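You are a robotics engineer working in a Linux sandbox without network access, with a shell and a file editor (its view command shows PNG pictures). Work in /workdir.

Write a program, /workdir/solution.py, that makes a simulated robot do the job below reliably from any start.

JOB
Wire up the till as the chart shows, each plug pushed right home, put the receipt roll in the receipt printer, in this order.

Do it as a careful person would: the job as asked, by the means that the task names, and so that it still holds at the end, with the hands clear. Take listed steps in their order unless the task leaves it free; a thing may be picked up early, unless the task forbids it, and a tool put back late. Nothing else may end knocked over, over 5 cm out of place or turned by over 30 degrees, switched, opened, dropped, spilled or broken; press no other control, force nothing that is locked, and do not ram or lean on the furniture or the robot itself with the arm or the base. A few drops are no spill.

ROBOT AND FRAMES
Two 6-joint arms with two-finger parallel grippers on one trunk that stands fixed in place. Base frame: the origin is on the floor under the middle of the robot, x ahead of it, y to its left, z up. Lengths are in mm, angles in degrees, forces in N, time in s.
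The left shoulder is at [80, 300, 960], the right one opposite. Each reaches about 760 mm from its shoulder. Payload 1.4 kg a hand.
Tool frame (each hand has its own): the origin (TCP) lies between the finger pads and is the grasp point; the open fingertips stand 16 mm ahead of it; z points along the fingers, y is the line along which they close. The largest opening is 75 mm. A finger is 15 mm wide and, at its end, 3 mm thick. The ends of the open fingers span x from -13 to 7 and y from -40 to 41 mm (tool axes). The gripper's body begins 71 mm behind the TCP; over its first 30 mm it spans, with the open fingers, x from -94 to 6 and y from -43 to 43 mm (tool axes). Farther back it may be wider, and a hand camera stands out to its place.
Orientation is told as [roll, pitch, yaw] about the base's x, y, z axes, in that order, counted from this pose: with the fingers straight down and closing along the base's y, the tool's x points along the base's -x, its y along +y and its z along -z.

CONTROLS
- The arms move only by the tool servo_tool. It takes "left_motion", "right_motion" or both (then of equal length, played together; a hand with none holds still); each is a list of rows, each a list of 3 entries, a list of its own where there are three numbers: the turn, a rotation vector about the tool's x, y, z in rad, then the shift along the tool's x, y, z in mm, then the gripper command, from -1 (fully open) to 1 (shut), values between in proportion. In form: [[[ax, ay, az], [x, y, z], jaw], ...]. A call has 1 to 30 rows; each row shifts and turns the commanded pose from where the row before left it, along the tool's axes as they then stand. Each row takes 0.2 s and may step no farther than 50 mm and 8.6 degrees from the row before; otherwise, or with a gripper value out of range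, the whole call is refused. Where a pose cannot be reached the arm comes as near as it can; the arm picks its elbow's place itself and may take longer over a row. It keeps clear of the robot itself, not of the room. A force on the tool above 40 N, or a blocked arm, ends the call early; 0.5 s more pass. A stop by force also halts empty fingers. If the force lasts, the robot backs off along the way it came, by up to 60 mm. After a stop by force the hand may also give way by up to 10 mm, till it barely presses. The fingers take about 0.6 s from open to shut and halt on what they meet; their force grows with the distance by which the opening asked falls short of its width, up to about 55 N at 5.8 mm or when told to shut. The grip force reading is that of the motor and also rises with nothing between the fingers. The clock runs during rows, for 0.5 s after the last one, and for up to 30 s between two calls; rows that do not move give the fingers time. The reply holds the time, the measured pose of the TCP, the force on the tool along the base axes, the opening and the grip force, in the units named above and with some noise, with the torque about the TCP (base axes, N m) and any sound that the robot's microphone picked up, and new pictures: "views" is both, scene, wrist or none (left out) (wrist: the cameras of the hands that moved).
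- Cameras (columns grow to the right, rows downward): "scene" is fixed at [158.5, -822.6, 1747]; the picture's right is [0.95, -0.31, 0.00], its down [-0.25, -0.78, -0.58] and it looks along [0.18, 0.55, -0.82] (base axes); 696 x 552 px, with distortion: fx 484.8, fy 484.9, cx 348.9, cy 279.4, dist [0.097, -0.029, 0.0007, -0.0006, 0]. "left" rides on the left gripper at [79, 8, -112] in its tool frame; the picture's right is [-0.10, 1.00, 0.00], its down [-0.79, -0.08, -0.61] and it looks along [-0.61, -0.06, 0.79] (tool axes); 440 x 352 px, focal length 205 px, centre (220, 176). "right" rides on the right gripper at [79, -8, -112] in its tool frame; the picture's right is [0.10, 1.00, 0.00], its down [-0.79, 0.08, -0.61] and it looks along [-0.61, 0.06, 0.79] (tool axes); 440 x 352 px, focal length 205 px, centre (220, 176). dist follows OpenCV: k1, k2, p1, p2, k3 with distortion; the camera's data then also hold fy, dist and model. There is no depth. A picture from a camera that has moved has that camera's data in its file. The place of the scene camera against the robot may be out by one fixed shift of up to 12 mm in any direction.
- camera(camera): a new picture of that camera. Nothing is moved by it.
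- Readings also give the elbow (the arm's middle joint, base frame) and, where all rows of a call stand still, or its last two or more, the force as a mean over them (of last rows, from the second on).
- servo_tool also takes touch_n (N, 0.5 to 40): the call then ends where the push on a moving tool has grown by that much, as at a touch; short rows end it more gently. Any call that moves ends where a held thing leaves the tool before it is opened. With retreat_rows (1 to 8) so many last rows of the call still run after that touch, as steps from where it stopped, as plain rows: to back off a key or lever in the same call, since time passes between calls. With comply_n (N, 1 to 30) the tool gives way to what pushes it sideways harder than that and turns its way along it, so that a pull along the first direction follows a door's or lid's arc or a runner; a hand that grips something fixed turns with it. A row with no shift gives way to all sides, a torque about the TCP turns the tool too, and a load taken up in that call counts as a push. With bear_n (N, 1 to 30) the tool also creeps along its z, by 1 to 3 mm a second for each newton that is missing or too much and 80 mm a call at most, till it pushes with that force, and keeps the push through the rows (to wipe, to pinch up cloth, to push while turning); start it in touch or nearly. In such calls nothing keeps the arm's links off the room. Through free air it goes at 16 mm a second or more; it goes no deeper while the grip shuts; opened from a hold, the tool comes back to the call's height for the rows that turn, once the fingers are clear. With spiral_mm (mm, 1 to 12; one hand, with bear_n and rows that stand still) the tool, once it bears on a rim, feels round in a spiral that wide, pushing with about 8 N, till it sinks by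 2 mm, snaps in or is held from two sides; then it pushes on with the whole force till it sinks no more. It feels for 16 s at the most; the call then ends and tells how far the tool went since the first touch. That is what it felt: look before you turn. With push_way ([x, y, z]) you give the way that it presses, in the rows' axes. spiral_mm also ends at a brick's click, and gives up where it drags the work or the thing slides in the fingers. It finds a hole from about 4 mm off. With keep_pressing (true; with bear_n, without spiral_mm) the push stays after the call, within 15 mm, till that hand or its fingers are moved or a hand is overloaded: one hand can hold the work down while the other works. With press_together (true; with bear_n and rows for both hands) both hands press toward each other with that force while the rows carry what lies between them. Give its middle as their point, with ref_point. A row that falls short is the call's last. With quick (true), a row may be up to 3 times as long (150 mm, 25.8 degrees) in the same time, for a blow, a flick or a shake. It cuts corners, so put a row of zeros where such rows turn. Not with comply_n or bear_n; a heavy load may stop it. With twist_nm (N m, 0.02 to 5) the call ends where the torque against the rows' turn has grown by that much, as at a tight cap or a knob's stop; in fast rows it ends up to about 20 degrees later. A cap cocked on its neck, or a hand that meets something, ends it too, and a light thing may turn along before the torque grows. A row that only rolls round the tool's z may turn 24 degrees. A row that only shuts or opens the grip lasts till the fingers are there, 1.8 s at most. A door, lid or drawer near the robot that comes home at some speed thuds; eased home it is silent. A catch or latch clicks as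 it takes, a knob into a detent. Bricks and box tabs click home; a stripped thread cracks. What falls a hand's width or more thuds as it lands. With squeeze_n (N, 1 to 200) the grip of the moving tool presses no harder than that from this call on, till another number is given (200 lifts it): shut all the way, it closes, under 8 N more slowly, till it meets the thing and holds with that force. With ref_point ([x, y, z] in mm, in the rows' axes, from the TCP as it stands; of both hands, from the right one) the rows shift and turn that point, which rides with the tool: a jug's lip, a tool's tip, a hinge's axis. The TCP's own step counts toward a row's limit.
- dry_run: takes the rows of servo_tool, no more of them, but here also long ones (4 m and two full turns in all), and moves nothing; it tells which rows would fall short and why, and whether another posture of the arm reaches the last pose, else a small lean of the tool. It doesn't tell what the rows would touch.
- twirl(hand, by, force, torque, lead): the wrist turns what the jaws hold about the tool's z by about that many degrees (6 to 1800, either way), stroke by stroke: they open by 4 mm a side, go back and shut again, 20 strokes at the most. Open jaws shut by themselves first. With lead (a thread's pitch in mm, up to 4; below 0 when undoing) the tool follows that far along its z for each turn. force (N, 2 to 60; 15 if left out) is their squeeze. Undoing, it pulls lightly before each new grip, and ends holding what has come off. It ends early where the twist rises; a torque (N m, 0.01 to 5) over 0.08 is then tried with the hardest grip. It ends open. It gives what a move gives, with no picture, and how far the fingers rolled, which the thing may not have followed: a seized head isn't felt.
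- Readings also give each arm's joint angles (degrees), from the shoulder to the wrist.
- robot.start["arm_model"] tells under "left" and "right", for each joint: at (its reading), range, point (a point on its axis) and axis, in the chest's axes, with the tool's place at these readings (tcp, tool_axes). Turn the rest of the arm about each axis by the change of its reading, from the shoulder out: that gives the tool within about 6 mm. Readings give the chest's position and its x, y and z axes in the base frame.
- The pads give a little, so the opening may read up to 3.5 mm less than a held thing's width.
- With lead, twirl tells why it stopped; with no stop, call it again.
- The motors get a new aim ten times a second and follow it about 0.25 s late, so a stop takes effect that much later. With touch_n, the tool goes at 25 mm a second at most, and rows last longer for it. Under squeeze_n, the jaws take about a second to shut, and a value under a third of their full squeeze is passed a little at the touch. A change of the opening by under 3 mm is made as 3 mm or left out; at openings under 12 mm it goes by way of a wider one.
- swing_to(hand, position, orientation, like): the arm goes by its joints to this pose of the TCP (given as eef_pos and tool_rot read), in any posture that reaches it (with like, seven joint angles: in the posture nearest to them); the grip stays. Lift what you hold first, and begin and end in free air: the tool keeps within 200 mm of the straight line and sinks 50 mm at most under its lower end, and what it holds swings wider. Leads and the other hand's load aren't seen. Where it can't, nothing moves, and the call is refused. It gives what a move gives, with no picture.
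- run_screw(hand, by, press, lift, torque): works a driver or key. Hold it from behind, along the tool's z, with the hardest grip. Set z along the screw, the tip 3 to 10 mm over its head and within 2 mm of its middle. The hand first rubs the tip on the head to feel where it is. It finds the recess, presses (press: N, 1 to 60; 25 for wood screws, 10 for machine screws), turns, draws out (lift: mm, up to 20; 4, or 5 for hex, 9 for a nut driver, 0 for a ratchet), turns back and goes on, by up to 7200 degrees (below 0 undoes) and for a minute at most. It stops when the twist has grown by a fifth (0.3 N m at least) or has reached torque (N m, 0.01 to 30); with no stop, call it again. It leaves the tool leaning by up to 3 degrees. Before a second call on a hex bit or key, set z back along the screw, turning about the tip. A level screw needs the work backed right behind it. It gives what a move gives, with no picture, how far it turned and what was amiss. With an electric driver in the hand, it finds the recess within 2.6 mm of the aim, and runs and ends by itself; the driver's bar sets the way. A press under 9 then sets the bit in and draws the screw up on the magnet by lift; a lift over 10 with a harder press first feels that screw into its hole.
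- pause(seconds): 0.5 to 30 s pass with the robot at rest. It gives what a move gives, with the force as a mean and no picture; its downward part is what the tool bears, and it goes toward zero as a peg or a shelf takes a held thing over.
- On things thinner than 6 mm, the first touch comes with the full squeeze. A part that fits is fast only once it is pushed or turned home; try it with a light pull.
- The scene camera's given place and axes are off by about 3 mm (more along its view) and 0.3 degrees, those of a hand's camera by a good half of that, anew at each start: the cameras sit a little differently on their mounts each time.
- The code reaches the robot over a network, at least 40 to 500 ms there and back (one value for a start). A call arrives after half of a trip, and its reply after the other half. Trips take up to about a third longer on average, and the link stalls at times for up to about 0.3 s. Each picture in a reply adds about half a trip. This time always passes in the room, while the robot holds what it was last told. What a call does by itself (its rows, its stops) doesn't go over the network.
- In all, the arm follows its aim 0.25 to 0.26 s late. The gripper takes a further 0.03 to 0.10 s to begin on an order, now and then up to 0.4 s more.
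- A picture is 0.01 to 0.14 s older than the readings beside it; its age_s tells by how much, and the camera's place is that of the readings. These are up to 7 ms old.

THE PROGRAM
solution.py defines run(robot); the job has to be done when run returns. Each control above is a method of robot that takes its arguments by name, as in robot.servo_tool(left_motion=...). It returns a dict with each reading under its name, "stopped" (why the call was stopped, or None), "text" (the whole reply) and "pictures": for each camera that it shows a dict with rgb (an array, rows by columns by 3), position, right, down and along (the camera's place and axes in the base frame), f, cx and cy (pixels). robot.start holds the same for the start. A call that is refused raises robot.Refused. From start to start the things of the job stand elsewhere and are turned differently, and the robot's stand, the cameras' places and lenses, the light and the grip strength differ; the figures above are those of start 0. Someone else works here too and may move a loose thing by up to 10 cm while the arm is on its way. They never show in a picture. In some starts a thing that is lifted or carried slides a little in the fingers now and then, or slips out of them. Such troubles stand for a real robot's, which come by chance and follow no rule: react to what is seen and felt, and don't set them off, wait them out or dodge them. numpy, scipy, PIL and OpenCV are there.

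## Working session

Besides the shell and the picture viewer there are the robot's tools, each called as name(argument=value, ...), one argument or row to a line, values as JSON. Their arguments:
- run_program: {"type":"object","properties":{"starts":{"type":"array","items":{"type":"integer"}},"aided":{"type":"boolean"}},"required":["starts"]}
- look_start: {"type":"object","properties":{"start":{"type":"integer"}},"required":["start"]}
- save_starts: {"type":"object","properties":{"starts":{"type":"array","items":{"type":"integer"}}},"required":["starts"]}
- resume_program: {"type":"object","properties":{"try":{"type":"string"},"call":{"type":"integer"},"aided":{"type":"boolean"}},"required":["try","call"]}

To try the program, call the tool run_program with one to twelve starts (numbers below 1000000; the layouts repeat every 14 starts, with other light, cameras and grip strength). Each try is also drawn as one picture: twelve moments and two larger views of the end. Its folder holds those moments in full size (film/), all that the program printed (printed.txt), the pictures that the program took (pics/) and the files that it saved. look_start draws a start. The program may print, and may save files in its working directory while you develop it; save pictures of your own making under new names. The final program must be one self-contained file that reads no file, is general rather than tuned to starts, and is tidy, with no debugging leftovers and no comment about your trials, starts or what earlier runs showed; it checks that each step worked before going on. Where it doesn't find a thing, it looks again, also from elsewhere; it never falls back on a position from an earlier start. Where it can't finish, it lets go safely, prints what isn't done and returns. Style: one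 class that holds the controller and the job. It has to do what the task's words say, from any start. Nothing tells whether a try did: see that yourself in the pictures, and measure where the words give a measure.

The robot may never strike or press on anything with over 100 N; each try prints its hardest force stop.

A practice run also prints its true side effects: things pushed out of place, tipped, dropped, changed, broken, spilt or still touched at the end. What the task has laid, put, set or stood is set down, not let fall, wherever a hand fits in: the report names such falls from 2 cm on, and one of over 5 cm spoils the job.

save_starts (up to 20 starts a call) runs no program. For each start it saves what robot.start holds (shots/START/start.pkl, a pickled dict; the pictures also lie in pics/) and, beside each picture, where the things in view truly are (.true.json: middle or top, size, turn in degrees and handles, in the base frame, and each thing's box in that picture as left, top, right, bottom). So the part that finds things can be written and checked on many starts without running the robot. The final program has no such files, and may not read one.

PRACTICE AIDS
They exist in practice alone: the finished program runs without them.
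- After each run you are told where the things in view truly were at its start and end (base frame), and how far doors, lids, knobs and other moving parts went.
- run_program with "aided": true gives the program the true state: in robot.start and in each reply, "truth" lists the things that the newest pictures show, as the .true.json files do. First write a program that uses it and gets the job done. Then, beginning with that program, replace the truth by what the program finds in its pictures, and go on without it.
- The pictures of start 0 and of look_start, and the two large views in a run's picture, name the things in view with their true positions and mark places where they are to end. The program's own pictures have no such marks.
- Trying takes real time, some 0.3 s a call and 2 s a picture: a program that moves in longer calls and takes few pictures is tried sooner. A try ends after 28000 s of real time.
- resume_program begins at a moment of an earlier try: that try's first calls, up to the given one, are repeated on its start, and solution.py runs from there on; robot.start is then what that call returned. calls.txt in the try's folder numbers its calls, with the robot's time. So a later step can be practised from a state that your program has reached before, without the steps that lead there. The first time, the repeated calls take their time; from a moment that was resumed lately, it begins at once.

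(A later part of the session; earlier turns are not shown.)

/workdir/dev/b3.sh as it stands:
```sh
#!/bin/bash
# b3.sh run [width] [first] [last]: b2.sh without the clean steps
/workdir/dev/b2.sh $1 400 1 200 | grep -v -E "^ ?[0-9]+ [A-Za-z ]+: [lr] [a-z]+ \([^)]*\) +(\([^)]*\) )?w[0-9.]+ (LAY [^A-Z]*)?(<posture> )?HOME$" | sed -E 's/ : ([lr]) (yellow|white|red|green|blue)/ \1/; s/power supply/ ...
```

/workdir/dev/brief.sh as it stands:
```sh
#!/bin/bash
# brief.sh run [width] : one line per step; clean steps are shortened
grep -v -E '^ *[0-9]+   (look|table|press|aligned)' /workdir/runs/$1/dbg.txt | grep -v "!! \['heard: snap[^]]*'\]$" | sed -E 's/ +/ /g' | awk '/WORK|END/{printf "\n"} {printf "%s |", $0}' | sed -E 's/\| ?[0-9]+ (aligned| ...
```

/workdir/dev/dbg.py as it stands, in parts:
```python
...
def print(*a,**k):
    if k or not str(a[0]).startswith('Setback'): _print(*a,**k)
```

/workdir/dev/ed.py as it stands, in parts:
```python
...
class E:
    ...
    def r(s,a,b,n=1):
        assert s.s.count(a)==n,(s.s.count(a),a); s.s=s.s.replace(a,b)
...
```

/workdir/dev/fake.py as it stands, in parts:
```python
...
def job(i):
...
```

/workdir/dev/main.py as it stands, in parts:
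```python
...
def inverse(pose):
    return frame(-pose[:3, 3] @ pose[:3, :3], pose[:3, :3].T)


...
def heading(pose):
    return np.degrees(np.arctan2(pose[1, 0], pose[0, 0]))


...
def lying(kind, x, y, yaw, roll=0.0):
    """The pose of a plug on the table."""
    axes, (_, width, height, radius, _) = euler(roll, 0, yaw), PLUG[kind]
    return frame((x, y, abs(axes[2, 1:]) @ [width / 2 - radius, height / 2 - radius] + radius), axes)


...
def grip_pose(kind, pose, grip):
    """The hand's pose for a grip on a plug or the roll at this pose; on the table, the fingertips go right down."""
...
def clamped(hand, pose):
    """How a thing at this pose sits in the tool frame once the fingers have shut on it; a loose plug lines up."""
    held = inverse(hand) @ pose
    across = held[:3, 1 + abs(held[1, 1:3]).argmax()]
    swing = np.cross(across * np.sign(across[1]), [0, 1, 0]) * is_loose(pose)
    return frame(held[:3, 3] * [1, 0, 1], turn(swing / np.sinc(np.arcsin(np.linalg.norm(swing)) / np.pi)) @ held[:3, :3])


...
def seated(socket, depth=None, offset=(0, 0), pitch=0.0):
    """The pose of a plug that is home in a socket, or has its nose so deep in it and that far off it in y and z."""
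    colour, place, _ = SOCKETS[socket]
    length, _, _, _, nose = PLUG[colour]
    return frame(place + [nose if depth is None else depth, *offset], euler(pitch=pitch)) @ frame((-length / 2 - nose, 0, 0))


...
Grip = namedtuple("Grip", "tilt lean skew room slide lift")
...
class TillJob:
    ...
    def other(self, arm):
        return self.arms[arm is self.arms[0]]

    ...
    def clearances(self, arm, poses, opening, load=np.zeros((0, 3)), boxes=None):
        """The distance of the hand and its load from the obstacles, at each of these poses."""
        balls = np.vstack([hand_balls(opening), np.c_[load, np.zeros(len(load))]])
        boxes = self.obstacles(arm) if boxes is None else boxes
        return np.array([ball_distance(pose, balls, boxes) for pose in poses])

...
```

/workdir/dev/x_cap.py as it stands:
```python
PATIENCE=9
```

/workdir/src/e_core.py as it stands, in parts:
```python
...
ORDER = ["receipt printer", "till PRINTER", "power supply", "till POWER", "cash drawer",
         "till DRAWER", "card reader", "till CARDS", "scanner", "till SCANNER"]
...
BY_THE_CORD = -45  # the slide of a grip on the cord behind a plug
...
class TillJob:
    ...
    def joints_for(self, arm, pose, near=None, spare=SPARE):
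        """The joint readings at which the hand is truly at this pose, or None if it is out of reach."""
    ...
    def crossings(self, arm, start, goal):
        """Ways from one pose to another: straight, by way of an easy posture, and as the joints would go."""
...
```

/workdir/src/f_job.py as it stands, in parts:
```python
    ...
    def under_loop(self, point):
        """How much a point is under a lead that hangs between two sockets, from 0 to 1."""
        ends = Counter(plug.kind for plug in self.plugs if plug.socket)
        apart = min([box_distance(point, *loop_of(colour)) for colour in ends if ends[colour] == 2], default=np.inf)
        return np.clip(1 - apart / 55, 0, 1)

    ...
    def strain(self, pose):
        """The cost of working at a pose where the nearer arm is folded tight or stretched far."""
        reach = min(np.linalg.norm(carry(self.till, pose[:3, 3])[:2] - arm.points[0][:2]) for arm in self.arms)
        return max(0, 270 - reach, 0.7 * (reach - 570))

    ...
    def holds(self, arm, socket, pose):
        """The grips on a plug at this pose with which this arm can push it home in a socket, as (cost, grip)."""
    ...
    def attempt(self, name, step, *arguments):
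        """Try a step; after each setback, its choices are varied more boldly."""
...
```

```bash
cd /workdir; sed -n 228,263p src/f_job.py; cat dev/ed.py; cat dev/fake.py | head -70; cat dev/x_four.py dev/x_blue.py; dev/b3.sh 033* 170 1 50
```

```text
        way = [hand, shifted(hand, [0, 0, 25] - 30 * hand[:3, 2])]
        if (self.under_loop(carry(hand, (-10, 0, -90))) < 0.8 and self.clearances(arm, way, width + 4).min() > 2
                and self.reaches(arm, way)):
            return hand

    def plan_shift(self, plug, socket):
        """How to move a plug to a place from where it can be taken for a socket: (arm, grip, place, roll), or None.

        A plug that lies on its side is set down tipped so far that it falls flat."""
        roll, rolls, tilts, height = roll_of(plug.pose), [0], (35, 20, 0), girth(plug.kind, plug.pose)[1]
        if on_side(plug.pose):
            roll, rolls, tilts = roll - np.copysign(90, roll), np.copysign([35, 145], roll), (0,)
        options = [(abs(grip.tilt - 20) / 10 + abs(grip.lean * np.cos(np.radians(grip.skew)) - 0.7 * roll) / 3
                    + abs((grip.skew + 90) % 180 - 90) / 5 + (22 - grip.room) / 5 + grip.lift / 2, grip)
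                   for grip in map(Grip._make, product(tilts, (0, 10, -10, 18, -18, 26, -26, 34, -34),
                                                       (0, 20, -20, 180, 160, 200), (22, 12), (0,), (0, 0.55 * height)))]
        if not on_side(plug.pose):  # the cord may be in reach where the plug is not
            options += [(20 + abs(skew) / 5, Grip(tilt, 0, skew, 14, BY_THE_CORD, 0))
                        for tilt, skew in product((35, 50), (0, 20, -20))]
        ways = sorted(((arm_cost + cost, arm, grip) for arm_cost, arm in self.arms_for(plug.pose[:3, 3])
                       for cost, grip in islice(self.grips(plug, plug.pose, arm, options), 12)), key=lambda way: way[0])
        for place in self.free_places(plug, plug.pose)[:250] if ways else []:
            for roll, (_, arm, grip) in product(rolls, ways):
                if self.landing(arm, plug.kind, clamped(grip_pose(plug.kind, plug.pose, grip), plug.pose), place, roll) is not None:
                    plan = self.plan_grip(plug, place, socket)
                    if plan and (self.boldness or is_plain(plan[2])):
                        return arm, grip, place, roll
                    break

    # ------------------------------------------------------------ taking and laying down

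    def lose(self, plug):
        """Forget a plug that is not where it was, and look for it there."""
        self.plugs = [other for other in self.plugs if other is not plug]
        self.look_at(plug.pose[:3, 3])
        raise Setback(f"a {plug.kind} plug is not where it was")
"tiny editing helpers"
import re
class E:
    def __init__(s,p): s.p='/workdir/'+p; s.s=open(s.p).read()
    def __enter__(s): return s
    def __exit__(s,t,*a):
        if t is None: open(s.p,'w').write(s.s)
    def r(s,a,b,n=1):
        assert s.s.count(a)==n,(s.s.count(a),a); s.s=s.s.replace(a,b)
    def d(s,name,text):
        "replace a def (with its decorators) by text"
        m=re.search(r'^( *)(@staticmethod\n *)?def %s\('%name,s.s,re.M); assert m,name
        ind=len(m[1]); body=s.s.index('\n',m.end())
        e=re.compile(r'\n\n+(?= {0,%d}[^ \n])|\n*\Z'%ind).search(s.s,body)
        s.s=s.s[:m.start()]+text.strip('\n')+s.s[e.start():] if text else s.s[:m.start()]+s.s[e.end():]
"planning check without the simulator: true plug poses, nominal arms"
from t3 import *; import sys
def job(i):
    s=load(i); j=TillJob(SimpleNamespace(start=s)); j.rough=j.till=true_station(i)
    j.plugs=[SimpleNamespace(kind=c,pose=p,socket=None,share=1,fresh=True) for c,p in tplugs(i)]
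    j.roll=SimpleNamespace(kind='roll',pose=frame((-45.8,325.3,29)))
    def follow(arm,poses,pace=30):
        for p in poses: arm.joints=j.joints_for(arm,p,arm.joints,1)
    j.follow=follow; j.drive=lambda *a,**k:True; j.review=lambda p:False; j.search=lambda f,*a:f()
    for a in j.arms: a.ready=True; a.opening=a.width=3; j.park(a)
    return j
def g4(g): return ('(t%g l%g k%g r%g s%g u%g)'%tuple(g)).replace('t43 ','').replace('l0 ','').replace('l-0 ','').replace('k0 ','').replace('r22 ','').replace('s-3 ','').replace('u0','').replace('()','')
def p3(T): return '%.0f,%.0f'%(*T[:2,3],)
if __name__=='__main__':
  for i in map(int,sys.argv[1:]):
    j=job(i); t=time.time(); out=[]
    def pick(arm,plug,grip,**k):
        j.turn_to(arm); h=grip_pose(plug.kind,plug.pose,grip); j.travel(arm,j.hover(h),130); j.follow(arm,[h]); arm.width=15; j.note_grip(arm,plug); out.append(arm.name[0]+g4(grip))
    def plug_in(arm,so):
        p=arm.held; p.cant=0; j.travel(arm,j.stand_off(arm,so,j.in_hand(arm)),max(SOCKETS[so][1][2]+25,95),j.slack_pull(arm)); p.socket=so; p.pose=seated(so); arm.held=None
        e=j.loose_ends(p.kind); out.append(('>'+p3(e[0].pose) if e else '|') if so.startswith('till') or e else 'NOLAY')
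    def lay_down(arm,places,roll): arm.held.pose=places[0]; arm.held=None; out.append('SHIFT'); j.follow(arm,[shifted(j.hand(arm),[0,0,50])])
    lw=j.laying_way
    def laying_way(arm,so,pl):
        r=lw(arm,so,pl)
        if r: P=r[2]@j.in_hand(arm); out.append('[z%.0f y%.0f]'%(P[2,3],heading(P)))
        return r
    j.laying_way=laying_way
    j.pick,j.plug_in,j.lay_down=pick,plug_in,lay_down; j.draw_back=lambda arm:j.follow(arm,[shifted(j.hand(arm),[-35,0,0])])
    for so in ORDER:
        try:
            for _ in range(4):
                if so in j.open_sockets(): j.work_on(so)
        except Setback as e:
            out.append('FAIL %s %s'%(so,e))
            for a in j.arms: a.held=None
        if len(sys.argv)==2: print(so,round(time.time()-t),*out,flush=True); out.clear()
    print(i,round(time.time()-t),*out)
def experiment(j):
    global PATIENCE
    PATIENCE=8
    j.attempt("till", j.find_till)
    j.attempt("search", j.search, lambda: len(j.plugs) == len(SOCKETS))
    j.wire_up()
def experiment(j):
    j.attempt("till", j.find_till)
    j.attempt("search", j.search, lambda: len(j.plugs) == len(SOCKETS))
    for so in ("scanner", "till SCANNER"):
        while so in j.open_sockets() and j.setbacks[so] < 5:
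            j.setbacks[so] += 0.1
            j.attempt(so, j.work_on, so)
    j.attempt("check", j.check_plugs)
/workdir/runs/033_start37/dbg.txt: 20 printer l (-109 291/100) (t14 s-15) |/workdir/runs/033_start37/dbg.txt: 29 picked w 15.00  |/workdir/runs/033_start37/dbg.txt: LAY -
/workdir/runs/033_start37/dbg.txt: 64 PRINTER l (-127 -134/-76)  |/workdir/runs/033_start37/dbg.txt: 73 picked w 15.00  |/workdir/runs/033_start37/dbg.txt: 86 out -0.83 1
/workdir/runs/033_start37/dbg.txt: 90 psu l (-165 56/-76) (t0 k-20 s0) |/workdir/runs/033_start37/dbg.txt: 98 picked w 12.00 
/workdir/runs/033_start37/dbg.txt: 104 psu l (-66 214/-18) (t20 s-13) |/workdir/runs/033_start37/dbg.txt: 113 picked w 12.00  |/workdir/runs/033_start37/dbg.txt: LAY -135
/workdir/runs/033_start37/dbg.txt: 135 POWER l (-180 18/-80) (t0 s0) |/workdir/runs/033_start37/dbg.txt: 144 picked w 12.00 
/workdir/runs/033_start37/dbg.txt: 150 POWER l (-56 232/-52) (t43 k12 r12 s-10) |/workdir/runs/033_start37/dbg.txt: 159 picked w 12.00  |/workdir/runs/033_start37/dbg.txt
/workdir/runs/033_start37/dbg.txt: 194 psu l (-212 16/173) (t0 k200 s0) |/workdir/runs/033_start37/dbg.txt: 202 picked w 12.00  |/workdir/runs/033_start37/dbg.txt: SH(-19
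/workdir/runs/033_start37/dbg.txt: 208 psu l (-180 -151/-140) (t20 k180 s0) |/workdir/runs/033_start37/dbg.txt: SB lies tipped
/workdir/runs/033_start37/dbg.txt: 210 psu l (-184 -151 11/-138)R-32 (t27 l-16 k-12 s-10) |/workdir/runs/033_start37/dbg.txt: 219 picked w 12.00  |/workdir/runs/033_start
/workdir/runs/033_start37/dbg.txt: 327 psu l (-172 -113/-90) (t35 s-3) |/workdir/runs/033_start37/dbg.txt: 336 picked w 12.00  |/workdir/runs/033_start37/dbg.txt: LAY -11
/workdir/runs/033_start37/dbg.txt: 398 psu l (-64 253/-30) (t43 l-1 k12 s1) |/workdir/runs/033_start37/dbg.txt: SB has moved
/workdir/runs/033_start37/dbg.txt: 400 psu l (-73 251 11/-7)P9 (t14 s-15) |/workdir/runs/033_start37/dbg.txt: SB lies tipped
/workdir/runs/033_start37/dbg.txt: 402 psu l (-70 250/-6) (t35 s-3) |/workdir/runs/033_start37/dbg.txt: 410 picked w 12.00  |/workdir/runs/033_start37/dbg.txt: LAY -110 -
/workdir/runs/033_start37/dbg.txt: 420 POWER l (-66 250/-7)R-28 (t20 l-18 r12 s0) |/workdir/runs/033_start37/dbg.txt: SB lies tipped
/workdir/runs/033_start37/dbg.txt: 422 POWER l (-68 251 10/-6)R38 (t27 l22 k-12 r12 s-10) |/workdir/runs/033_start37/dbg.txt: 431 picked w 12.00  |/workdir/runs/033_start
/workdir/runs/033_start37/dbg.txt: 454 drawer l (-70 -462/-88) (t48.5 s-10) |/workdir/runs/033_start37/dbg.txt: 465 picked w 14.70  |/workdir/runs/033_start37/dbg.txt: LA
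/workdir/runs/033_start37/dbg.txt: 487 DRAWER l (-172 -404/-80) (t35 s0 u7.7) |/workdir/runs/033_start37/dbg.txt: 498 picked w 14.70 
/workdir/runs/033_start37/dbg.txt: 504 DRAWER l (-195 -404/-103)  |/workdir/runs/033_start37/dbg.txt: 512 picked w 15.00  |/workdir/runs/033_start37/dbg.txt: 525 out -0.9
/workdir/runs/033_start37/dbg.txt: 527 cr l (-139 -415/-87) (t35 s0 u6.05) |/workdir/runs/033_start37/dbg.txt: 537 picked w 15.90 
/workdir/runs/033_start37/dbg.txt: 543 cr l (-165 -388/-85)  |/workdir/runs/033_start37/dbg.txt: 552 picked w 15.90  |/workdir/runs/033_start37/dbg.txt: LAY -185 -373/-70
/workdir/runs/033_start37/dbg.txt: 570 cr l (-186 -365/-90) (t43 k-12 s-3) |/workdir/runs/033_start37/dbg.txt: 581 picked w 15.90  |/workdir/runs/033_start37/dbg.txt: SB 
/workdir/runs/033_start37/dbg.txt: 592 cr l (-191 -365/-90) (t43 k12 s-3) |/workdir/runs/033_start37/dbg.txt: 602 picked w 15.90  |/workdir/runs/033_start37/dbg.txt: 617 
/workdir/runs/033_start37/dbg.txt: 620 scanner r (-170 -525/-96)P6 (t35 l18 k20 r12 s0) |/workdir/runs/033_start37/dbg.txt: SB missed |/workdir/runs/033_start37/dbg.txt: 
/workdir/runs/033_start37/dbg.txt: 634 scanner l (-170 -536/-107) (t50 k20 r14 s-45) |/workdir/runs/033_start37/dbg.txt: 645 picked w 3.00 
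/workdir/runs/033_start37/dbg.txt: 651 scanner l (-197 -382/-79) (t48.5 s-3) |/workdir/runs/033_start37/dbg.txt: 659 picked w 15.90  |/workdir/runs/033_start37/dbg.txt: L
/workdir/runs/033_start37/dbg.txt: 675 scanner l (-16 -200 103/0) (t48.5 l-30 s-3) |/workdir/runs/033_start37/dbg.txt: 683 picked w 18.60  |/workdir/runs/033_start37/dbg.
/workdir/runs/033_start37/dbg.txt: 729 SCANNER l (-36 -457/-19)R22 (t50 k-20 r14 s-45) |/workdir/runs/033_start37/dbg.txt: SB has moved |/workdir/runs/033_start37/dbg.txt
/workdir/runs/033_start37/dbg.txt: 731 SCANNER l (-39 -445 4/-14)R38 (t50 k-20 r14 s-45) |/workdir/runs/033_start37/dbg.txt: SB lies tipped |/workdir/runs/033_start37/dbg
/workdir/runs/033_start37/dbg.txt: 733 SCANNER l (-16 -415 40/0) (t48.5 l-30 s-3) |/workdir/runs/033_start37/dbg.txt: 743 picked w 18.60  |/workdir/runs/033_start37/dbg.t
/workdir/runs/033_start37/dbg.txt: 779 scanner l (-16 -200 103/0) (t48.5 l-30 s-3) |/workdir/runs/033_start37/dbg.txt: 788 picked w 18.90  |/workdir/runs/033_start37/dbg.
/workdir/runs/033_start37/dbg.txt: 832 SCANNER l (-38 -457/-19)R22 (t50 k-20 r14 s-45) |/workdir/runs/033_start37/dbg.txt: SB is not where it was
/workdir/runs/033_start37/dbg.txt: 836 SCANNER l (-48 -463/-20) (t48.5 l-9 k-12 s-10) |/workdir/runs/033_start37/dbg.txt: SB is not where it was |/workdir/runs/033_start3
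/workdir/runs/033_start37/dbg.txt: 840 SCANNER l (-47 -462/-20)R22 (t50 k-20 r14 s-45) |/workdir/runs/033_start37/dbg.txt: SB is not where it was |/workdir/runs/033_start
/workdir/runs/033_start37/dbg.txt: 844 SCANNER l (-43 -463/-19) (t50 k-20 r14 s-45) |/workdir/runs/033_start37/dbg.txt: SB is not where it was
/workdir/runs/033_start37/dbg.txt: 848 SCANNER l (-47 -463/-20) (t48.5 l-9 k-12 r12 s-10) |/workdir/runs/033_start37/dbg.txt: SB is not where it was |/workdir/runs/033_st
/workdir/runs/033_start37/dbg.txt: 867 END 2509.20 real 1679 cpu 253 {'psu': 9, 'POWER': 2, 'cr': 2, 'scanner': 2, 'SCANNER': 9, 'blue': 1}
/workdir/runs/033_start51/dbg.txt: 20 printer l (-105 301/101) (t14 s-15) |/workdir/runs/033_start51/dbg.txt: 29 picked w 15.00  |/workdir/runs/033_start51/dbg.txt: LAY -
/workdir/runs/033_start51/dbg.txt: 51 PRINTER l (-89 -123/-66) (t20 s0 u7.7) |/workdir/runs/033_start51/dbg.txt: 62 picked w 14.40 
/workdir/runs/033_start51/dbg.txt: 68 PRINTER l (-111 -121/-79)  |/workdir/runs/033_start51/dbg.txt: 77 picked w 15.00  |/workdir/runs/033_start51/dbg.txt: 90 out -0.36 1
/workdir/runs/033_start51/dbg.txt: 94 psu l (-158 -44/-16) (t20 s0) |/workdir/runs/033_start51/dbg.txt: 103 picked w 12.00 
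/workdir/runs/033_start51/dbg.txt: 109 psu l (-136 -125/-12) (t27 k12 s-10) |/workdir/runs/033_start51/dbg.txt: 118 picked w 12.00  |/workdir/runs/033_start51/dbg.txt: LA
/workdir/runs/033_start51/dbg.txt: 145 POWER l (-133 -7/-74) (t43 k-12 s-3) |/workdir/runs/033_start51/dbg.txt: SB lies tipped
/workdir/runs/033_start51/dbg.txt: 147 POWER l (-133 -12/-78)P9 (t35 s-3) |/workdir/runs/033_start51/dbg.txt: SB lies tipped
/workdir/runs/033_start51/dbg.txt: 149 POWER l (-133 -11/-74) (t43 k-12 s-10) |/workdir/runs/033_start51/dbg.txt: SB lies tipped
/workdir/runs/033_start51/dbg.txt: 151 POWER l (-134 -14/-76)R-24 (t43 l-15 k-12 r12 s-7) |/workdir/runs/033_start51/dbg.txt: 160 picked w 12.00  |/workdir/runs/033_start
/workdir/runs/033_start51/dbg.txt: 178 drawer l (-70 -461/-88) (t48.5 s-10) |/workdir/runs/033_start51/dbg.txt: 189 picked w 14.80  |/workdir/runs/033_start51/dbg.txt: LA
/workdir/runs/033_start51/dbg.txt: 208 DRAWER l (-91 -414/-61)  |/workdir/runs/033_start51/dbg.txt: 217 picked w 15.20  |/workdir/runs/033_start51/dbg.txt: 230 out -0.93 
/workdir/runs/033_start51/dbg.txt: 232 cr l (-148 -410/-84) (t35 s0 u6.05) |/workdir/runs/033_start51/dbg.txt: 242 picked w 15.80 
/workdir/runs/033_start51/dbg.txt: 248 cr l (-173 -382/-82)  |/workdir/runs/033_start51/dbg.txt: 257 picked w 15.80  |/workdir/runs/033_start51/dbg.txt: LAY -185 -373/-70
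/workdir/runs/033_start51/dbg.txt: 277 cr r (-205 -333/-80)R86 (t0 l-10 k180 r12 s0) |/workdir/runs/033_start51/dbg.txt: SB there is no free way |/workdir/runs/033_start5
```

```bash
cd /workdir; cat > /tmp/e1.py <<'EOF'
import sys; sys.path.insert(0,'/workdir/dev')
from ed import E
with E('src/f_job.py') as e:
    e.r("""            if not squarely and arm.width > (2.5 if grip.slide == BY_THE_CORD else min(width, height) - 2):
""","""            if not squarely and (grip.slide == BY_THE_CORD or arm.width > min(width, height) - 2):
""")
    e.r("""            cost = (abs(x + 135) / 8 + 1.2 * slack + litter
                    + 60 * self.under_loop(place[:3, 3]) + 60 * (side > 0) + 110 * (first != socket) + self.strain(place))
""","""            cost = (abs(x + 135) / 8 + max(0, -170 - x) + 1.2 * slack + litter
                    + 60 * self.under_loop(place[:3, 3]) + 60 * (side > 0) + 110 * (first != socket))
""")
    e.r("for socket in ORDER if all(","for socket in self.order if all(")
    e.r('''    def open_sockets(self):
''','''    def choose_order(self):
        """Where the hand has to come straight down to the printer, the power lead is not in its way, and goes first."""
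        plug = lying("yellow", -150, 0, 0)
        if all(grip.tilt < 30 for arm in self.arms if arm.ready for _, grip in self.holds(arm, ORDER[0], plug)):
            self.order = ORDER[2:4] + ORDER[:2] + ORDER[4:]

    def open_sockets(self):
''')
    e.r('''            self.attempt("search", self.search''','''            self.choose_order()
            self.attempt("search", self.search''')
with E('src/e_core.py') as e:
    e.r("self.plugs, self.roll, self.roll_loaded = [], None, False","self.order, self.plugs, self.roll, self.roll_loaded = ORDER, [], None, False")
    e.r("""            for crossing in self.crossings(arm, up, over):
""","""            flat = self.joints_for(arm, over) is None  # at full stretch, the hand cannot come down from above
            for crossing in self.crossings(arm, up, goal if flat else over):
""")
    e.r("ways.append((len(way) + 10 * (1 - share) + 25 * (rise < 0) + 8 * (len(crossing) > 3), way))",
        "ways.append((len(way) + 10 * (1 - share) + 25 * (rise < 0) + 8 * (len(crossing) > 3) + 60 * flat, way))")
EOF
python /tmp/e1.py; sed -i 's/    for so in ORDER:/    j.choose_order()\n    for so in j.order:/' dev/fake.py; ./build.sh x_cap.py; cd dev; (OMP_NUM_THREADS=1 timeout 500 python fake.py 9 > /tmp/f9.txt 2>&1 &) ; OMP_NUM_THREADS=1 timeout 500 python fake.py 0 1 2 3 4 5 6 7 8 10 11 12 13 | cut -c1-260; cat /tmp/f9.txt
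```

```text
0 27 l(t35 l18 s0 ) SHIFT l [z421 y-50] >-150,-62 r(k12 ) | l(t35 s-10 ) [z421 y-0] >-185,12 r(t35 k12 s-7 ) | r(t48.5 s-10 ) [z400 y20] >-135,-411 r | r [z421 y20] >-135,-556 r | r(t0 l18 r12 s0 ) SHIFT r(t48.5 k12 ) [z421 y-25] >-135,-666 r |
1 22 l [z421 y-50] >-185,-93 r(k12 ) | l [z421 y0] >-185,12 l | r(t48.5 k12 s-10 ) [z400 y20] >-135,-411 r | r [z400 y-0] >-135,-556 r | r(t20 l10 s0 ) SHIFT r(k12 s-10 ) [z421 y-25] >-135,-666 r |
2 17 l(k-12 s1 ) [z421 y-25] >-135,-121 r(k12 ) | l [z400 y-0] >-185,12 l | r(t20 l-18 s0 ) SHIFT r(t48.5 k-12 s-10 ) [z400 y20] >-135,-411 r | r [z400 y20] >-135,-556 r | r(t48.5 k12 ) [z400 y0] >-135,-666 r |
3 15 l(k-12 ) [z421 y-25] >-135,-121 r(k12 ) | l(k-12 ) [z400 y0] >-185,12 l | r(t35 l-18 s0 ) SHIFT r(t48.5 k-12 s-10 ) [z400 y20] >-135,-411 r | r [z400 y20] >-135,-556 r | r(t48.5 k12 ) [z400 y-0] >-135,-666 r |
4 17 l(t35 s-7 ) [z421 y-50] >-185,-93 r(k12 ) | l [z421 y20] >-185,12 l | r(t35 l-18 s0 ) SHIFT r(t48.5 s-10 ) [z400 y20] >-135,-411 r | r [z421 y20] >-135,-556 r | r(t48.5 ) [z421 y0] >-135,-666 r |
5 20 l [z421 y-50] >-185,-93 r(k12 ) | r(k-12 ) [z400 y45] >-185,12 l | r(t48.5 k12 s-10 ) [z400 y20] >-135,-411 r | r [z400 y0] >-135,-556 r | r(t48.5 k12 ) [z421 y0] >-135,-666 r |
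6 19 l(t20 k180 r12 s0 ) SHIFT r [z400 y45] >-135,-121 r(k12 ) | l(t27 k-12 s-10 ) [z421 y-0] >-185,12 l | r(t48.5 k-12 s-10 ) [z400 y20] >-135,-411 r | r [z421 y20] >-135,-556 r | r(t48.5 ) [z421 y-0] >-135,-666 r |
7 18 r [z400 y45] >-135,-121 r | l [z421 y-0] >-185,12 l | r(t20 l-10 s0 ) SHIFT r(t48.5 k-12 s-10 ) [z400 y20] >-135,-411 r | r [z421 y0] >-135,-556 r | r(t48.5 k12 ) [z421 y0] >-135,-666 r |
8 16 l [z421 y-25] >-135,-121 r(k12 ) | l [z400 y0] >-185,12 l | r(t20 l18 s0 ) SHIFT r(t48.5 k12 s-10 ) [z400 y20] >-135,-411 r | r [z400 y20] >-135,-556 r | r(t48.5 ) [z400 y0] >-135,-666 r |
10 14 l(k-12 ) [z421 y-50] >-150,-112 r(k12 ) | l(k-12 ) [z421 y20] >-185,12 l | r(t48.5 k-12 s-10 ) [z400 y20] >-135,-411 r | r [z421 y20] >-135,-556 r | r(t48.5 ) [z421 y0] >-135,-666 r |
11 17 l [z421 y0] >-135,-121 l | l(k-12 ) [z400 y20] >-185,12 l | r(t48.5 k12 s-10 ) [z400 y45] >-135,-411 r | r [z400 y20] >-135,-556 r | r(t20 l10 s0 ) SHIFT r(t48.5 ) [z400 y-0] >-135,-666 r |
12 16 l(t35 k-12 s-7 ) [z421 y-0] >-135,-121 l | l(k-12 ) [z400 y20] >-185,12 l | r(t48.5 s-10 ) [z400 y45] >-135,-411 r | r [z400 y20] >-135,-556 r | r(t0 s0 ) SHIFT r(t48.5 k12 ) [z400 y0] >-135,-666 r |
13 17 l(t0 l-10 r12 s0 ) SHIFT r [z400 y45] >-135,-121 r(k12 ) | l [z400 y0] >-185,12 l | r(t48.5 k-12 s-10 ) [z400 y20] >-135,-411 r | r [z421 y20] >-135,-556 r | r(t48.5 ) [z421 y-0] >-135,-666 r |
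power supply 1 l(t14 s-15 ) [z421 y0] >-135,-16
till POWER 2 l(k-12 ) |
receipt printer 3 l(t27 s-10 ) [z421 y-0] >-135,-121
till PRINTER 4 l |
cash drawer 8 l(t48.5 k12 s-10 ) [z421 y-50] >-185,-383
till DRAWER 9 l |
card reader 28 l [z421 y-50] >-135,-401 l NOLAY
till CARDS 28
scanner 47 l(t50 k20 r14 s-45 ) SHIFT l(k12 ) [z396 y-50] >-185,-423 l(t48.5 l-30 ) >-185,-423
till SCANNER 47 l |
9 47
```

run_program(
  starts=[9,23,37,51],
  aided=true,
)

```text
start 9: the program ran to its end; ended at 3909 s after 1377 calls; force stops 0; side effects: none; picture: runs/034_start9/film.png
truly, at the start (base frame, mm): white lead middle [303.0, 418.0, 744.0]; white plug middle [393.0, 269.0, 746.0], turned -146.0 degrees; white plug middle [222.0, 572.0, 746.0], turned 30.0 degrees; yellow lead middle [284.0, 453.0, 743.0]; yellow plug middle [433.0, 362.0, 747.0], turned -122.0 degrees; yellow plug middle [136.0, 546.0, 747.0], turned 55.0 degrees; red lead middle [571.0, 170.0, 743.0]; red plug middle [447.0, 295.0, 747.0], turned 45.0 degrees; red plug middle [694.0, 46.0, 747.0], turned -135.0 degrees; green lead middle [472.0, 138.0, 743.0]; green plug middle [339.0, 250.0, 745.0], turned 50.0 degrees; green plug middle [605.0, 27.0, 745.0], turned -130.0 degrees; blue lead middle [573.0, 72.0, 743.0]; blue plug middle [471.0, 214.0, 745.0], turned 34.0 degrees; blue plug middle [664.0, -74.0, 745.0], turned -146.0 degrees; receipt roll middle [159.0, 619.0, 769.0], turned 45.0 degrees
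truly, at the end (base frame, mm): white lead middle [374.0, 281.0, 783.0]; white plug middle [409.0, 409.0, 843.0], turned -45.0 degrees; white plug middle [456.0, 146.0, 746.0], turned -115.0 degrees; yellow lead middle [318.0, 383.0, 798.0]; yellow plug middle [446.0, 375.0, 843.0], turned -45.0 degrees; yellow plug middle [319.0, 502.0, 780.0], turned -45.0 degrees; red lead middle [425.0, 267.0, 797.0]; red plug middle [481.0, 340.0, 843.0], turned -45.0 degrees; red plug middle [524.0, 297.0, 780.0], turned -45.0 degrees; green lead middle [503.0, 196.0, 798.0]; green plug middle [625.0, 193.0, 780.0], turned -45.0 degrees; green plug middle [515.0, 303.0, 843.0], turned -45.0 degrees; blue lead middle [657.0, 53.0, 743.0]; blue plug middle [698.0, -72.0, 745.0], turned 175.0 degrees; receipt roll middle [159.0, 619.0, 769.0], turned 45.0 degrees; receipt printer top [368.0, 552.0, 780.0], turned -45.0 degrees
Not done: no plug is home in the power supply socket; no plug is home in the scanner socket; no plug is home in the till SCANNER socket; the roll is not in the printer.

start 23: the program ran to its end; ended at 1852 s after 658 calls; force stops 2, the hardest at 40 N; side effects: none; picture: runs/034_start23/film.png
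truly, at the start (base frame, mm): white lead middle [303.0, 418.0, 744.0]; white plug middle [393.0, 269.0, 746.0], turned -146.0 degrees; white plug middle [222.0, 572.0, 746.0], turned 30.0 degrees; yellow lead middle [284.0, 453.0, 743.0]; yellow plug middle [433.0, 362.0, 747.0], turned -122.0 degrees; yellow plug middle [136.0, 546.0, 747.0], turned 55.0 degrees; red lead middle [571.0, 170.0, 743.0]; red plug middle [447.0, 295.0, 747.0], turned 45.0 degrees; red plug middle [694.0, 46.0, 747.0], turned -135.0 degrees; green lead middle [472.0, 138.0, 743.0]; green plug middle [339.0, 250.0, 745.0], turned 50.0 degrees; green plug middle [605.0, 27.0, 745.0], turned -130.0 degrees; blue lead middle [573.0, 72.0, 743.0]; blue plug middle [471.0, 214.0, 745.0], turned 34.0 degrees; blue plug middle [664.0, -74.0, 745.0], turned -146.0 degrees; receipt roll middle [159.0, 619.0, 769.0], turned 45.0 degrees
truly, at the end (base frame, mm): white lead middle [282.0, 445.0, 789.0]; white plug middle [243.0, 575.0, 770.0], turned -44.0 degrees; white plug middle [409.0, 409.0, 842.0], turned -45.0 degrees; yellow lead middle [317.0, 384.0, 800.0]; yellow plug middle [446.0, 375.0, 843.0], turned -45.0 degrees; yellow plug middle [318.0, 502.0, 780.0], turned -45.0 degrees; red lead middle [431.0, 260.0, 793.0]; red plug middle [523.0, 297.0, 780.0], turned -45.0 degrees; red plug middle [481.0, 340.0, 843.0], turned -45.0 degrees; green lead middle [501.0, 196.0, 796.0]; green plug middle [624.0, 194.0, 780.0], turned -45.0 degrees; green plug middle [515.0, 303.0, 842.0], turned -45.0 degrees; blue lead middle [585.0, -11.0, 725.0]; blue plug middle [535.0, -71.0, 606.0], turned 147.0 degrees; blue plug middle [699.0, 98.0, 745.0], turned -42.0 degrees; receipt roll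 middle [159.0, 619.0, 769.0], turned 45.0 degrees
Not done: no plug is home in the till SCANNER socket; the roll is not in the printer.

start 37: the program ran to its end; ended at 2054 s after 708 calls; force stops 1, the hardest at 40 N; side effects: none; picture: runs/034_start37/film.png
truly, at the start (base frame, mm): white lead middle [303.0, 418.0, 744.0]; white plug middle [393.0, 269.0, 746.0], turned -146.0 degrees; yellow lead middle [284.0, 453.0, 743.0]; yellow plug middle [433.0, 362.0, 747.0], turned -122.0 degrees; yellow plug middle [136.0, 546.0, 747.0], turned 55.0 degrees; red lead middle [571.0, 170.0, 743.0]; red plug middle [447.0, 295.0, 747.0], turned 45.0 degrees; red plug middle [694.0, 46.0, 747.0], turned -135.0 degrees; green lead middle [472.0, 138.0, 743.0]; green plug middle [339.0, 250.0, 745.0], turned 50.0 degrees; green plug middle [605.0, 27.0, 745.0], turned -130.0 degrees; blue lead middle [573.0, 72.0, 743.0]; blue plug middle [471.0, 214.0, 745.0], turned 34.0 degrees; blue plug middle [664.0, -74.0, 745.0], turned -146.0 degrees; receipt roll middle [159.0, 619.0, 769.0], turned 45.0 degrees
truly, at the end (base frame, mm): white lead middle [282.0, 445.0, 790.0]; white plug middle [243.0, 575.0, 771.0], turned -43.0 degrees; white plug middle [409.0, 409.0, 843.0], turned -45.0 degrees; yellow lead middle [317.0, 384.0, 800.0]; yellow plug middle [446.0, 375.0, 843.0], turned -45.0 degrees; yellow plug middle [318.0, 502.0, 781.0], turned -45.0 degrees; red lead middle [427.0, 264.0, 792.0]; red plug middle [481.0, 340.0, 843.0], turned -45.0 degrees; red plug middle [523.0, 297.0, 780.0], turned -45.0 degrees; green lead middle [500.0, 197.0, 798.0]; green plug middle [624.0, 194.0, 780.0], turned -45.0 degrees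; green plug middle [515.0, 303.0, 843.0], turned -45.0 degrees; blue lead middle [616.0, 27.0, 754.0]; blue plug middle [701.0, -5.0, 748.0], turned -27.0 degrees; blue plug middle [702.0, 116.0, 780.0], turned -47.0 degrees; receipt roll middle [159.0, 619.0, 769.0], turned 45.0 degrees
Not done: no plug is home in the till SCANNER socket; the roll is not in the printer.

start 51: the program ran to its end; ended at 1651 s after 600 calls; force stops 1, the hardest at 40 N; side effects: till lead blue a on the floor; till lead blue b on the floor; picture: runs/034_start51/film.png
truly, at the start (base frame, mm): white lead middle [303.0, 418.0, 744.0]; white plug middle [393.0, 269.0, 746.0], turned -146.0 degrees; white plug middle [222.0, 572.0, 746.0], turned 30.0 degrees; yellow lead middle [284.0, 453.0, 743.0]; yellow plug middle [433.0, 362.0, 747.0], turned -122.0 degrees; yellow plug middle [136.0, 546.0, 747.0], turned 55.0 degrees; red lead middle [571.0, 170.0, 743.0]; red plug middle [447.0, 295.0, 747.0], turned 45.0 degrees; red plug middle [694.0, 46.0, 747.0], turned -135.0 degrees; green lead middle [472.0, 138.0, 743.0]; green plug middle [339.0, 250.0, 745.0], turned 50.0 degrees; green plug middle [605.0, 27.0, 745.0], turned -130.0 degrees; blue lead middle [573.0, 72.0, 743.0]; blue plug middle [471.0, 214.0, 745.0], turned 34.0 degrees; blue plug middle [664.0, -74.0, 745.0], turned -146.0 degrees; receipt roll middle [159.0, 619.0, 769.0], turned 45.0 degrees
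truly, at the end (base frame, mm): white lead middle [279.0, 444.0, 788.0]; white plug middle [243.0, 574.0, 770.0], turned -41.0 degrees; white plug middle [408.0, 410.0, 843.0], turned -48.0 degrees; yellow lead middle [317.0, 384.0, 799.0]; yellow plug middle [446.0, 375.0, 843.0], turned -45.0 degrees; yellow plug middle [318.0, 502.0, 781.0], turned -45.0 degrees; red lead middle [436.0, 253.0, 789.0]; red plug middle [481.0, 340.0, 843.0], turned -45.0 degrees; red plug middle [523.0, 297.0, 780.0], turned -45.0 degrees; green lead middle [501.0, 197.0, 797.0]; green plug middle [625.0, 193.0, 780.0], turned -45.0 degrees; green plug middle [515.0, 303.0, 843.0], turned -45.0 degrees; blue lead middle [590.0, -110.0, 7.0]; blue plug middle [598.0, -22.0, 9.0], turned -134.0 degrees; blue plug middle [446.0, -90.0, 9.0], turned -120.0 degrees; receipt roll middle [159.0, 619.0, 769.0], turned 45.0 degrees
Not done: no plug is home in the till SCANNER socket; the roll is not in the printer.
```

```bash
cd /workdir; cat dev/b2.sh; for s in 9 23; do dev/b3.sh 034_start$s 230 1 45; echo; done
```

```text
#!/bin/bash
# b2.sh run [width] [first] [last]: brief.sh, shortened further
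/workdir/dev/brief.sh $1 600 | sed -E 's/LAY \(([^)]*)\) \[[^]]*\]/LAY \1/g; s/SHIFT None None/NOSH/g; s/; the commanded pose[^]]*//g; s/ \(the readings are from after the stop\)//g; s/ l-?0 / /; s/ k0 / /; s/ r22 / /; s/ u0\)/)/; s/ [0-9]+ (SB|LAY|SHIFT|NOSH|!!)/ \1/g; s/stopped in row [0-9]+ \((left|right) hand\): //g; s/the arm was //g; s/hand on something //g; s/!! \[.([^]]*)\]/<\1>/g; s/heard: //g; s/the force on the tool passed its limit at//g; s/lies on another face than it seemed to/otherface/g; s/ \|$//; s/<(left|right) : row [0-9]+ \(row [0-9]+: the arm can.t take that pose[^>]*>/<posture>/g; s/( out inf [0-9.]+)+/ OUT/g' | grep -v '^$' | cut -c1-${2:-170} | sed -n "${3:-1},${4:-25}p"
 20 psu l (-126 -87/-101) (t14 s-15) w12.0 LAY -135 -16/-70 M M M SB sits askew in the fingers
 114 psu l (-70 254/9) (t14 l-9 k-12 r12 s-15) SB has moved
 116 psu l (-66 267/10) (t14 k-12 r12 s-15) w12.0 LAY -135 -16/-70 M M M M M M SB did not go into the power supply socket
 223 psu l (-173 -17/-79) (t14 k-12 r12 s-15) w12.0 LAY -135 -16/-70 M M M M M M SB did not go into the power supply socket
 340 psu l (-115 -0/-55) (t14 s-15) w12.0 LAY -135 -16/-70 M M M M M M SB did not go into the power supply socket
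 464 psu l (-154 1/-68) (t14 k-12 s-15) w12.0 LAY -135 -16/-70 M M M M M M SB did not go into the power supply socket
 565 psu l (-116 -13/-61) (t14 k-12 s-15) w12.0 LAY -135 -16/-70 M M M M M M SB did not go into the power supply socket
 671 psu l (-158 -17/-78) (t14 k-12 s-15) w12.0 LAY -135 -16/-70 M M M M M M SB did not go into the power supply socket
 865 drawer l (-70 -461/-87) (t48.5 s-10) SB missed
 880 drawer l (-70 -461/-87) (t48.5 s-3) w14.9 LAY -185 -383/-70 HOME SH(-195 -416/-115)
 908 DRAWER l (-167 -416/-85) (t35 s0 u7.7) w14.6
 925 DRAWER l (-194 -412/-104)  w15.1 <blocked> M SB sits askew in the fingers
 969 DRAWER l (-193 -373/-77)R23 (t48.5 l14 r12 s-3) SB missed
 981 DRAWER l (-193 -374/-78) (t43 r12 s-3) SB lies tipped
 983 DRAWER l (-193 -374/-78)R28 (t43 l19 r12 s-3) w14.9 HOME |1008 SH(-184 -383/-76)
1008 cr l (-134 -413/-76) (t35 s0 u6.05) w15.6
1025 cr l (-187 -386/-75)  w15.8 |1034 LAY -166 -384/-70 HOME |1053 SH(-191 -377/-109) 145.00
1053 cr r (-191 -347/-79)R85 (t0 l-10 k180 s0) |1058 SB is not where it was
1058 cr l (-164 -360/-72) (t48.5 k12 s-3) |1063 SB is not where it was |1063 SH(-191 -378/-108) 145.00
1063 cr r (-191 -348/-78)R83 (t0 l-10 k180 s0) |1068 SB is not where it was
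1068 cr l (-163 -360/-72)  |1073 SB is not where it was
1073 cr l (-16 -150 103/0)  w16.1 |1086 <pop'> |1086 LAY -166 -384/-70 HOME
1121 cr l (-158 -378/-79) (t43 k12 s-3) w15.8 HOME |1146 SH(-195 -409/-95)
1146 scanner l (-154 -529/-95) (t50 r14 s-45) w0.0 |1165 SH(-195 -301/172)
1165 scanner l (-110 -181/82) (t0 k180 s0 u6.05) w16.1 |1176 <pop'> OUT |1199 SH(-101 -251/48)
1199 CARDS l (-151 -161/48) (t20 k-20 s0 u6.05) w15.8
1213 CARDS l (-102 -249/16)  w15.8 HOME |1238 SH(-195 -429/-134)
1238 scanner r (-153 -549/-134) (t35 l-34 k180 r12 s0) |1243 SB is not where it was |1243 SH(-195 -395/-140)
1243 scanner r (-146 -545/-140) (t35 l-34 k180 r12 s0) |1245 SB lies tipped |1245 SH(-186 -395/-139)
1245 scanner r (-136 -545/-139)P-11 (t35 l-34 k180 r12 s0) |1255 SB missed |1259 SH(-195 -395/-139)
1259 scanner r (-149 -545/-139) (t35 l-34 k180 r12 s0) |1261 SB lies tipped |1261 SH(-191 -391/-140)
1261 scanner r (-141 -541/-140)P-11 (t35 l-34 k160 r12 s0) |1272 SB missed |1276 SH(-195 -395/-140)
1276 scanner r (-150 -545/-140) (t35 l-34 k180 r12 s0) |1278 SB lies tipped |1278 SH(-192 -391/-140)
1278 scanner r (-142 -541/-140)P-10 (t35 l-34 k180 r12 s0) |1289 SB missed |1293 SH(-195 -394/-140)
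1293 scanner r (-150 -544/-140) (t35 l-34 k180 s0) |1295 SB lies tipped |1295 SH(-193 -390/-140)
1295 SCANNER r (-143 -540/-140)P-10 (t35 l-34 k180 r12 s0) |1306 SB missed |1310 SH(-195 -394/-141)
1310 SCANNER r (-150 -544/-141) (t35 l-34 k180 r12 s0) |1312 SB lies tipped |1312 SH(-194 -390/-140)
1312 SCANNER r (-144 -540/-140)P-10 (t35 l-34 k180 r12 s0) |1323 SB missed |1327 SH(-195 -394/-140)
1327 SCANNER r (-151 -544/-140) (t35 l-34 k180 r12 s0) |1329 SB lies tipped |1329 SH(-195 -390/-141)
1329 SCANNER r (-145 -540/-141)P-11 (t35 l-34 k180 r12 s0) |1340 SB missed |1344 SH(-195 -394/-141)
1344 SCANNER r (-151 -544/-141) (t35 l-34 k180 r12 s0) |1346 SB lies tipped |1346 SH(-195 -390/-140)
1346 SCANNER r (-145 -540/-140)P-9 (t35 l-34 k160 r12 s0) |1357 SB missed
1377 END 3909.10 real 2307 cpu 380 {'psu': 9, 'drawer': 1, 'DRAWER': 4, 'cr': 6, 'green': 1, 'scanner': 9, 'SCANNER': 9}

 20 psu l (-126 -87/-101) (t14 s-15) w12.0 LAY -135 -16/-70 HOME SH(-118 -30/-93)
 56 POWER l (-143 -0/-63) (t0 s0) w12.0
 71 POWER l (-114 -30/-87)  w12.0 <blocked (outside)> <blocked (outside)> M <blocked (outside)> <blocked (outside)> M SB did not go 
 153 printer l (-112 289/100) (t14 s-15) w15.0 LAY -135 -121/-70 HOME SH(-113 -123/-90)
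 184 PRINTER l (-88 -123/-60) (t35 k20 s0 u7.7) SB missed SH(-115 -124/-96)
 198 PRINTER l (-90 -124/-66) (t35 k20 s0 u7.7) SB missed <posture> SH(-110 -122/-91)
 214 PRINTER l (-85 -122/-61) (t35 s0 u7.7) SB missed <posture>
 230 PRINTER l (-79 -120/-60) (t27 k12 r12 s-13) w15.0 M HOME
 267 drawer l (-70 -461/-88) (t48.5 s-10) w14.6 LAY -185 -383/-70 < 40 N> SB the red slipped out of the fingers
 297 drawer l (-207 -409/-94) (t48.5 s-3) w15.0 LAY -185 -383/-70 HOME SH(-195 -383/-88)
 329 DRAWER l (-175 -413/-88) (t35 r12 s0 u7.7) w14.7
 345 DRAWER l (-197 -384/-87)  w15.0 HOME SH(-170 -379/-87)
 369 cr l (-145 -409/-87) (t35 s0 u6.05) w15.7
 384 cr l (-170 -378/-84)  w15.8 LAY -110 -414/-70 HOME SH(-167 -379/-104)
 411 cr l (-117 -409/-74) (t35 s0 u6.05) SB lies tipped SH(-169 -375/-103)
 413 cr l (-119 -405/-73)R-17 (t35 l-18 s0 u6.05) SB otherface NOSH
 425 cr l (-16 -150 103/0) (t43 s-10) w16.2 <pop'> LAY -166 -384/-70 HOME
 469 cr l (-164 -389/-87)  w15.8 HOME SH(-195 -402/-100)
 495 scanner l (-179 -522/-100) (t50 k20 r14 s-45) w3.4
 536 scanner l (-16 -200 103/0) (t48.5 l-30 s-3) < 40 N> SB missed
 547 scanner l (-16 -200 103/0) (t48.5 l-30 s-3) w18.9 <pop'> HOME NOSH
 594 SCANNER l (-16 -415 40/0) (t48.5 l-30 s-3) <pop'> SB missed NOSH
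 627 SCANNER l (-16 -415 40/0) (t48.5 l-30 s-3) SB has moved NOSH
 633 SCANNER l (-16 -415 40/0) (t48.5 l-30 s-3) SB has moved NOSH
 639 SCANNER l (-16 -415 40/0) (t48.5 l-30 s-3) SB has moved
 658 END 1852.20 real 960 cpu 152 {'POWER': 2, 'PRINTER': 3, 'drawer': 1, 'cr': 4, 'green': 1, 'scanner': 1, 'SCANNER': 9, 'blue': 4}
```

```bash
cd /workdir/dev; cat > r9.py <<'EOF'
from fake import *
j=job(9)
print('till',j.till[:3,3].round(),heading(j.till))
for so in ('scanner','card reader'):
  for arm in j.arms:
    o=j.other(arm)
    for lean in (0,):
      for tilt in (35,43,48.5,55,60,65,70,80):
        for slide in (-3,-12):
            pose=lying('blue',-150,0,0); g=Grip(tilt,lean,0,22,slide,0); ih=clamped(grip_pose('blue',pose,g),pose)
            h=seated(so)@inverse(ih); q=j.joints_for(arm,h,spare=0)
            print(so,arm.name,tilt,slide,None if q is None else q.round(),j.clearances(arm,[h],17).round(1))
EOF
OMP_NUM_THREADS=1 python r9.py | head -70
```

```text
till [421. 422. 740.] 45.00000000000001
scanner left 35 -3 None [-6.2]
scanner left 35 -12 None [-2.3]
scanner left 43 -3 None [3.9]
scanner left 43 -12 None [12.6]
scanner left 48.5 -3 None [11.]
scanner left 48.5 -12 None [20.]
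scanner left 55 -3 None [10.6]
scanner left 55 -12 None [19.6]
scanner left 60 -3 None [10.3]
scanner left 60 -12 None [16.2]
scanner left 65 -3 None [3.1]
scanner left 65 -12 None [3.1]
scanner left 70 -3 None [-9.9]
scanner left 70 -12 None [-9.9]
scanner left 80 -3 None [-35.2]
scanner left 80 -12 None [-35.2]
scanner right 35 -3 None [-6.2]
scanner right 35 -12 None [-2.3]
scanner right 43 -3 None [3.9]
scanner right 43 -12 None [12.6]
scanner right 48.5 -3 None [11.]
scanner right 48.5 -12 None [20.]
scanner right 55 -3 None [10.6]
scanner right 55 -12 None [19.6]
scanner right 60 -3 None [10.3]
scanner right 60 -12 None [16.2]
scanner right 65 -3 None [3.1]
scanner right 65 -12 None [3.1]
scanner right 70 -3 None [-9.9]
scanner right 70 -12 None [-9.9]
scanner right 80 -3 None [-35.2]
scanner right 80 -12 [ 29.  93.  29. -21.  75.  -3.] [-35.2]
card reader left 35 -3 [ 16.  69.  41.  51. 120.  56.] [7.]
card reader left 35 -12 [ 17.  68.  44.  50. 120.  57.] [16.]
card reader left 43 -3 [ 18.  64.  54.  39. 128.  56.] [9.4]
card reader left 43 -12 [ 19.  63.  56.  39. 128.  57.] [18.4]
card reader left 48.5 -3 [ 20.  62.  61.  31. 133.  55.] [11.]
card reader left 48.5 -12 [ 21.  62.  62.  31. 133.  56.] [20.]
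card reader left 55 -3 [ 21.  61.  67.  22. 139.  53.] [10.6]
card reader left 55 -12 [ 22.  60.  68.  23. 139.  54.] [19.6]
card reader left 60 -3 [ 23.  60.  71.  15. 143.  51.] [10.3]
card reader left 60 -12 [ 24.  60.  72.  15. 144.  52.] [16.2]
card reader left 65 -3 [ 24.  61.  75.   6. 148.  47.] [3.1]
card reader left 65 -12 [ 25.  60.  76.   7. 148.  49.] [3.1]
card reader left 70 -3 [ 25.  61.  79.  -4. 152.  43.] [-9.9]
card reader left 70 -12 [ 26.  61.  80.  -2. 153.  44.] [-9.9]
card reader left 80 -3 [ 26.  65.  84. -30. 159.  27.] [-35.2]
card reader left 80 -12 [ 27.  64.  85. -29. 160.  29.] [-35.2]
card reader right 35 -3 None [7.]
card reader right 35 -12 None [16.]
card reader right 43 -3 None [9.4]
card reader right 43 -12 None [18.4]
card reader right 48.5 -3 None [11.]
card reader right 48.5 -12 None [20.]
card reader right 55 -3 None [10.6]
card reader right 55 -12 None [19.6]
card reader right 60 -3 None [10.3]
card reader right 60 -12 None [16.2]
card reader right 65 -3 None [3.1]
card reader right 65 -12 [40. 91. 19.  5. 86. -2.] [3.1]
card reader right 70 -3 [40. 91. 24. -4. 86. -2.] [-9.9]
card reader right 70 -12 [ 40.  84.  37. -11.  85.  -2.] [-9.9]
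card reader right 80 -3 [ 40.  87.  42. -28.  85.  -1.] [-35.2]
card reader right 80 -12 [ 40.  83.  49. -32.  85.  -1.] [-35.2]
```

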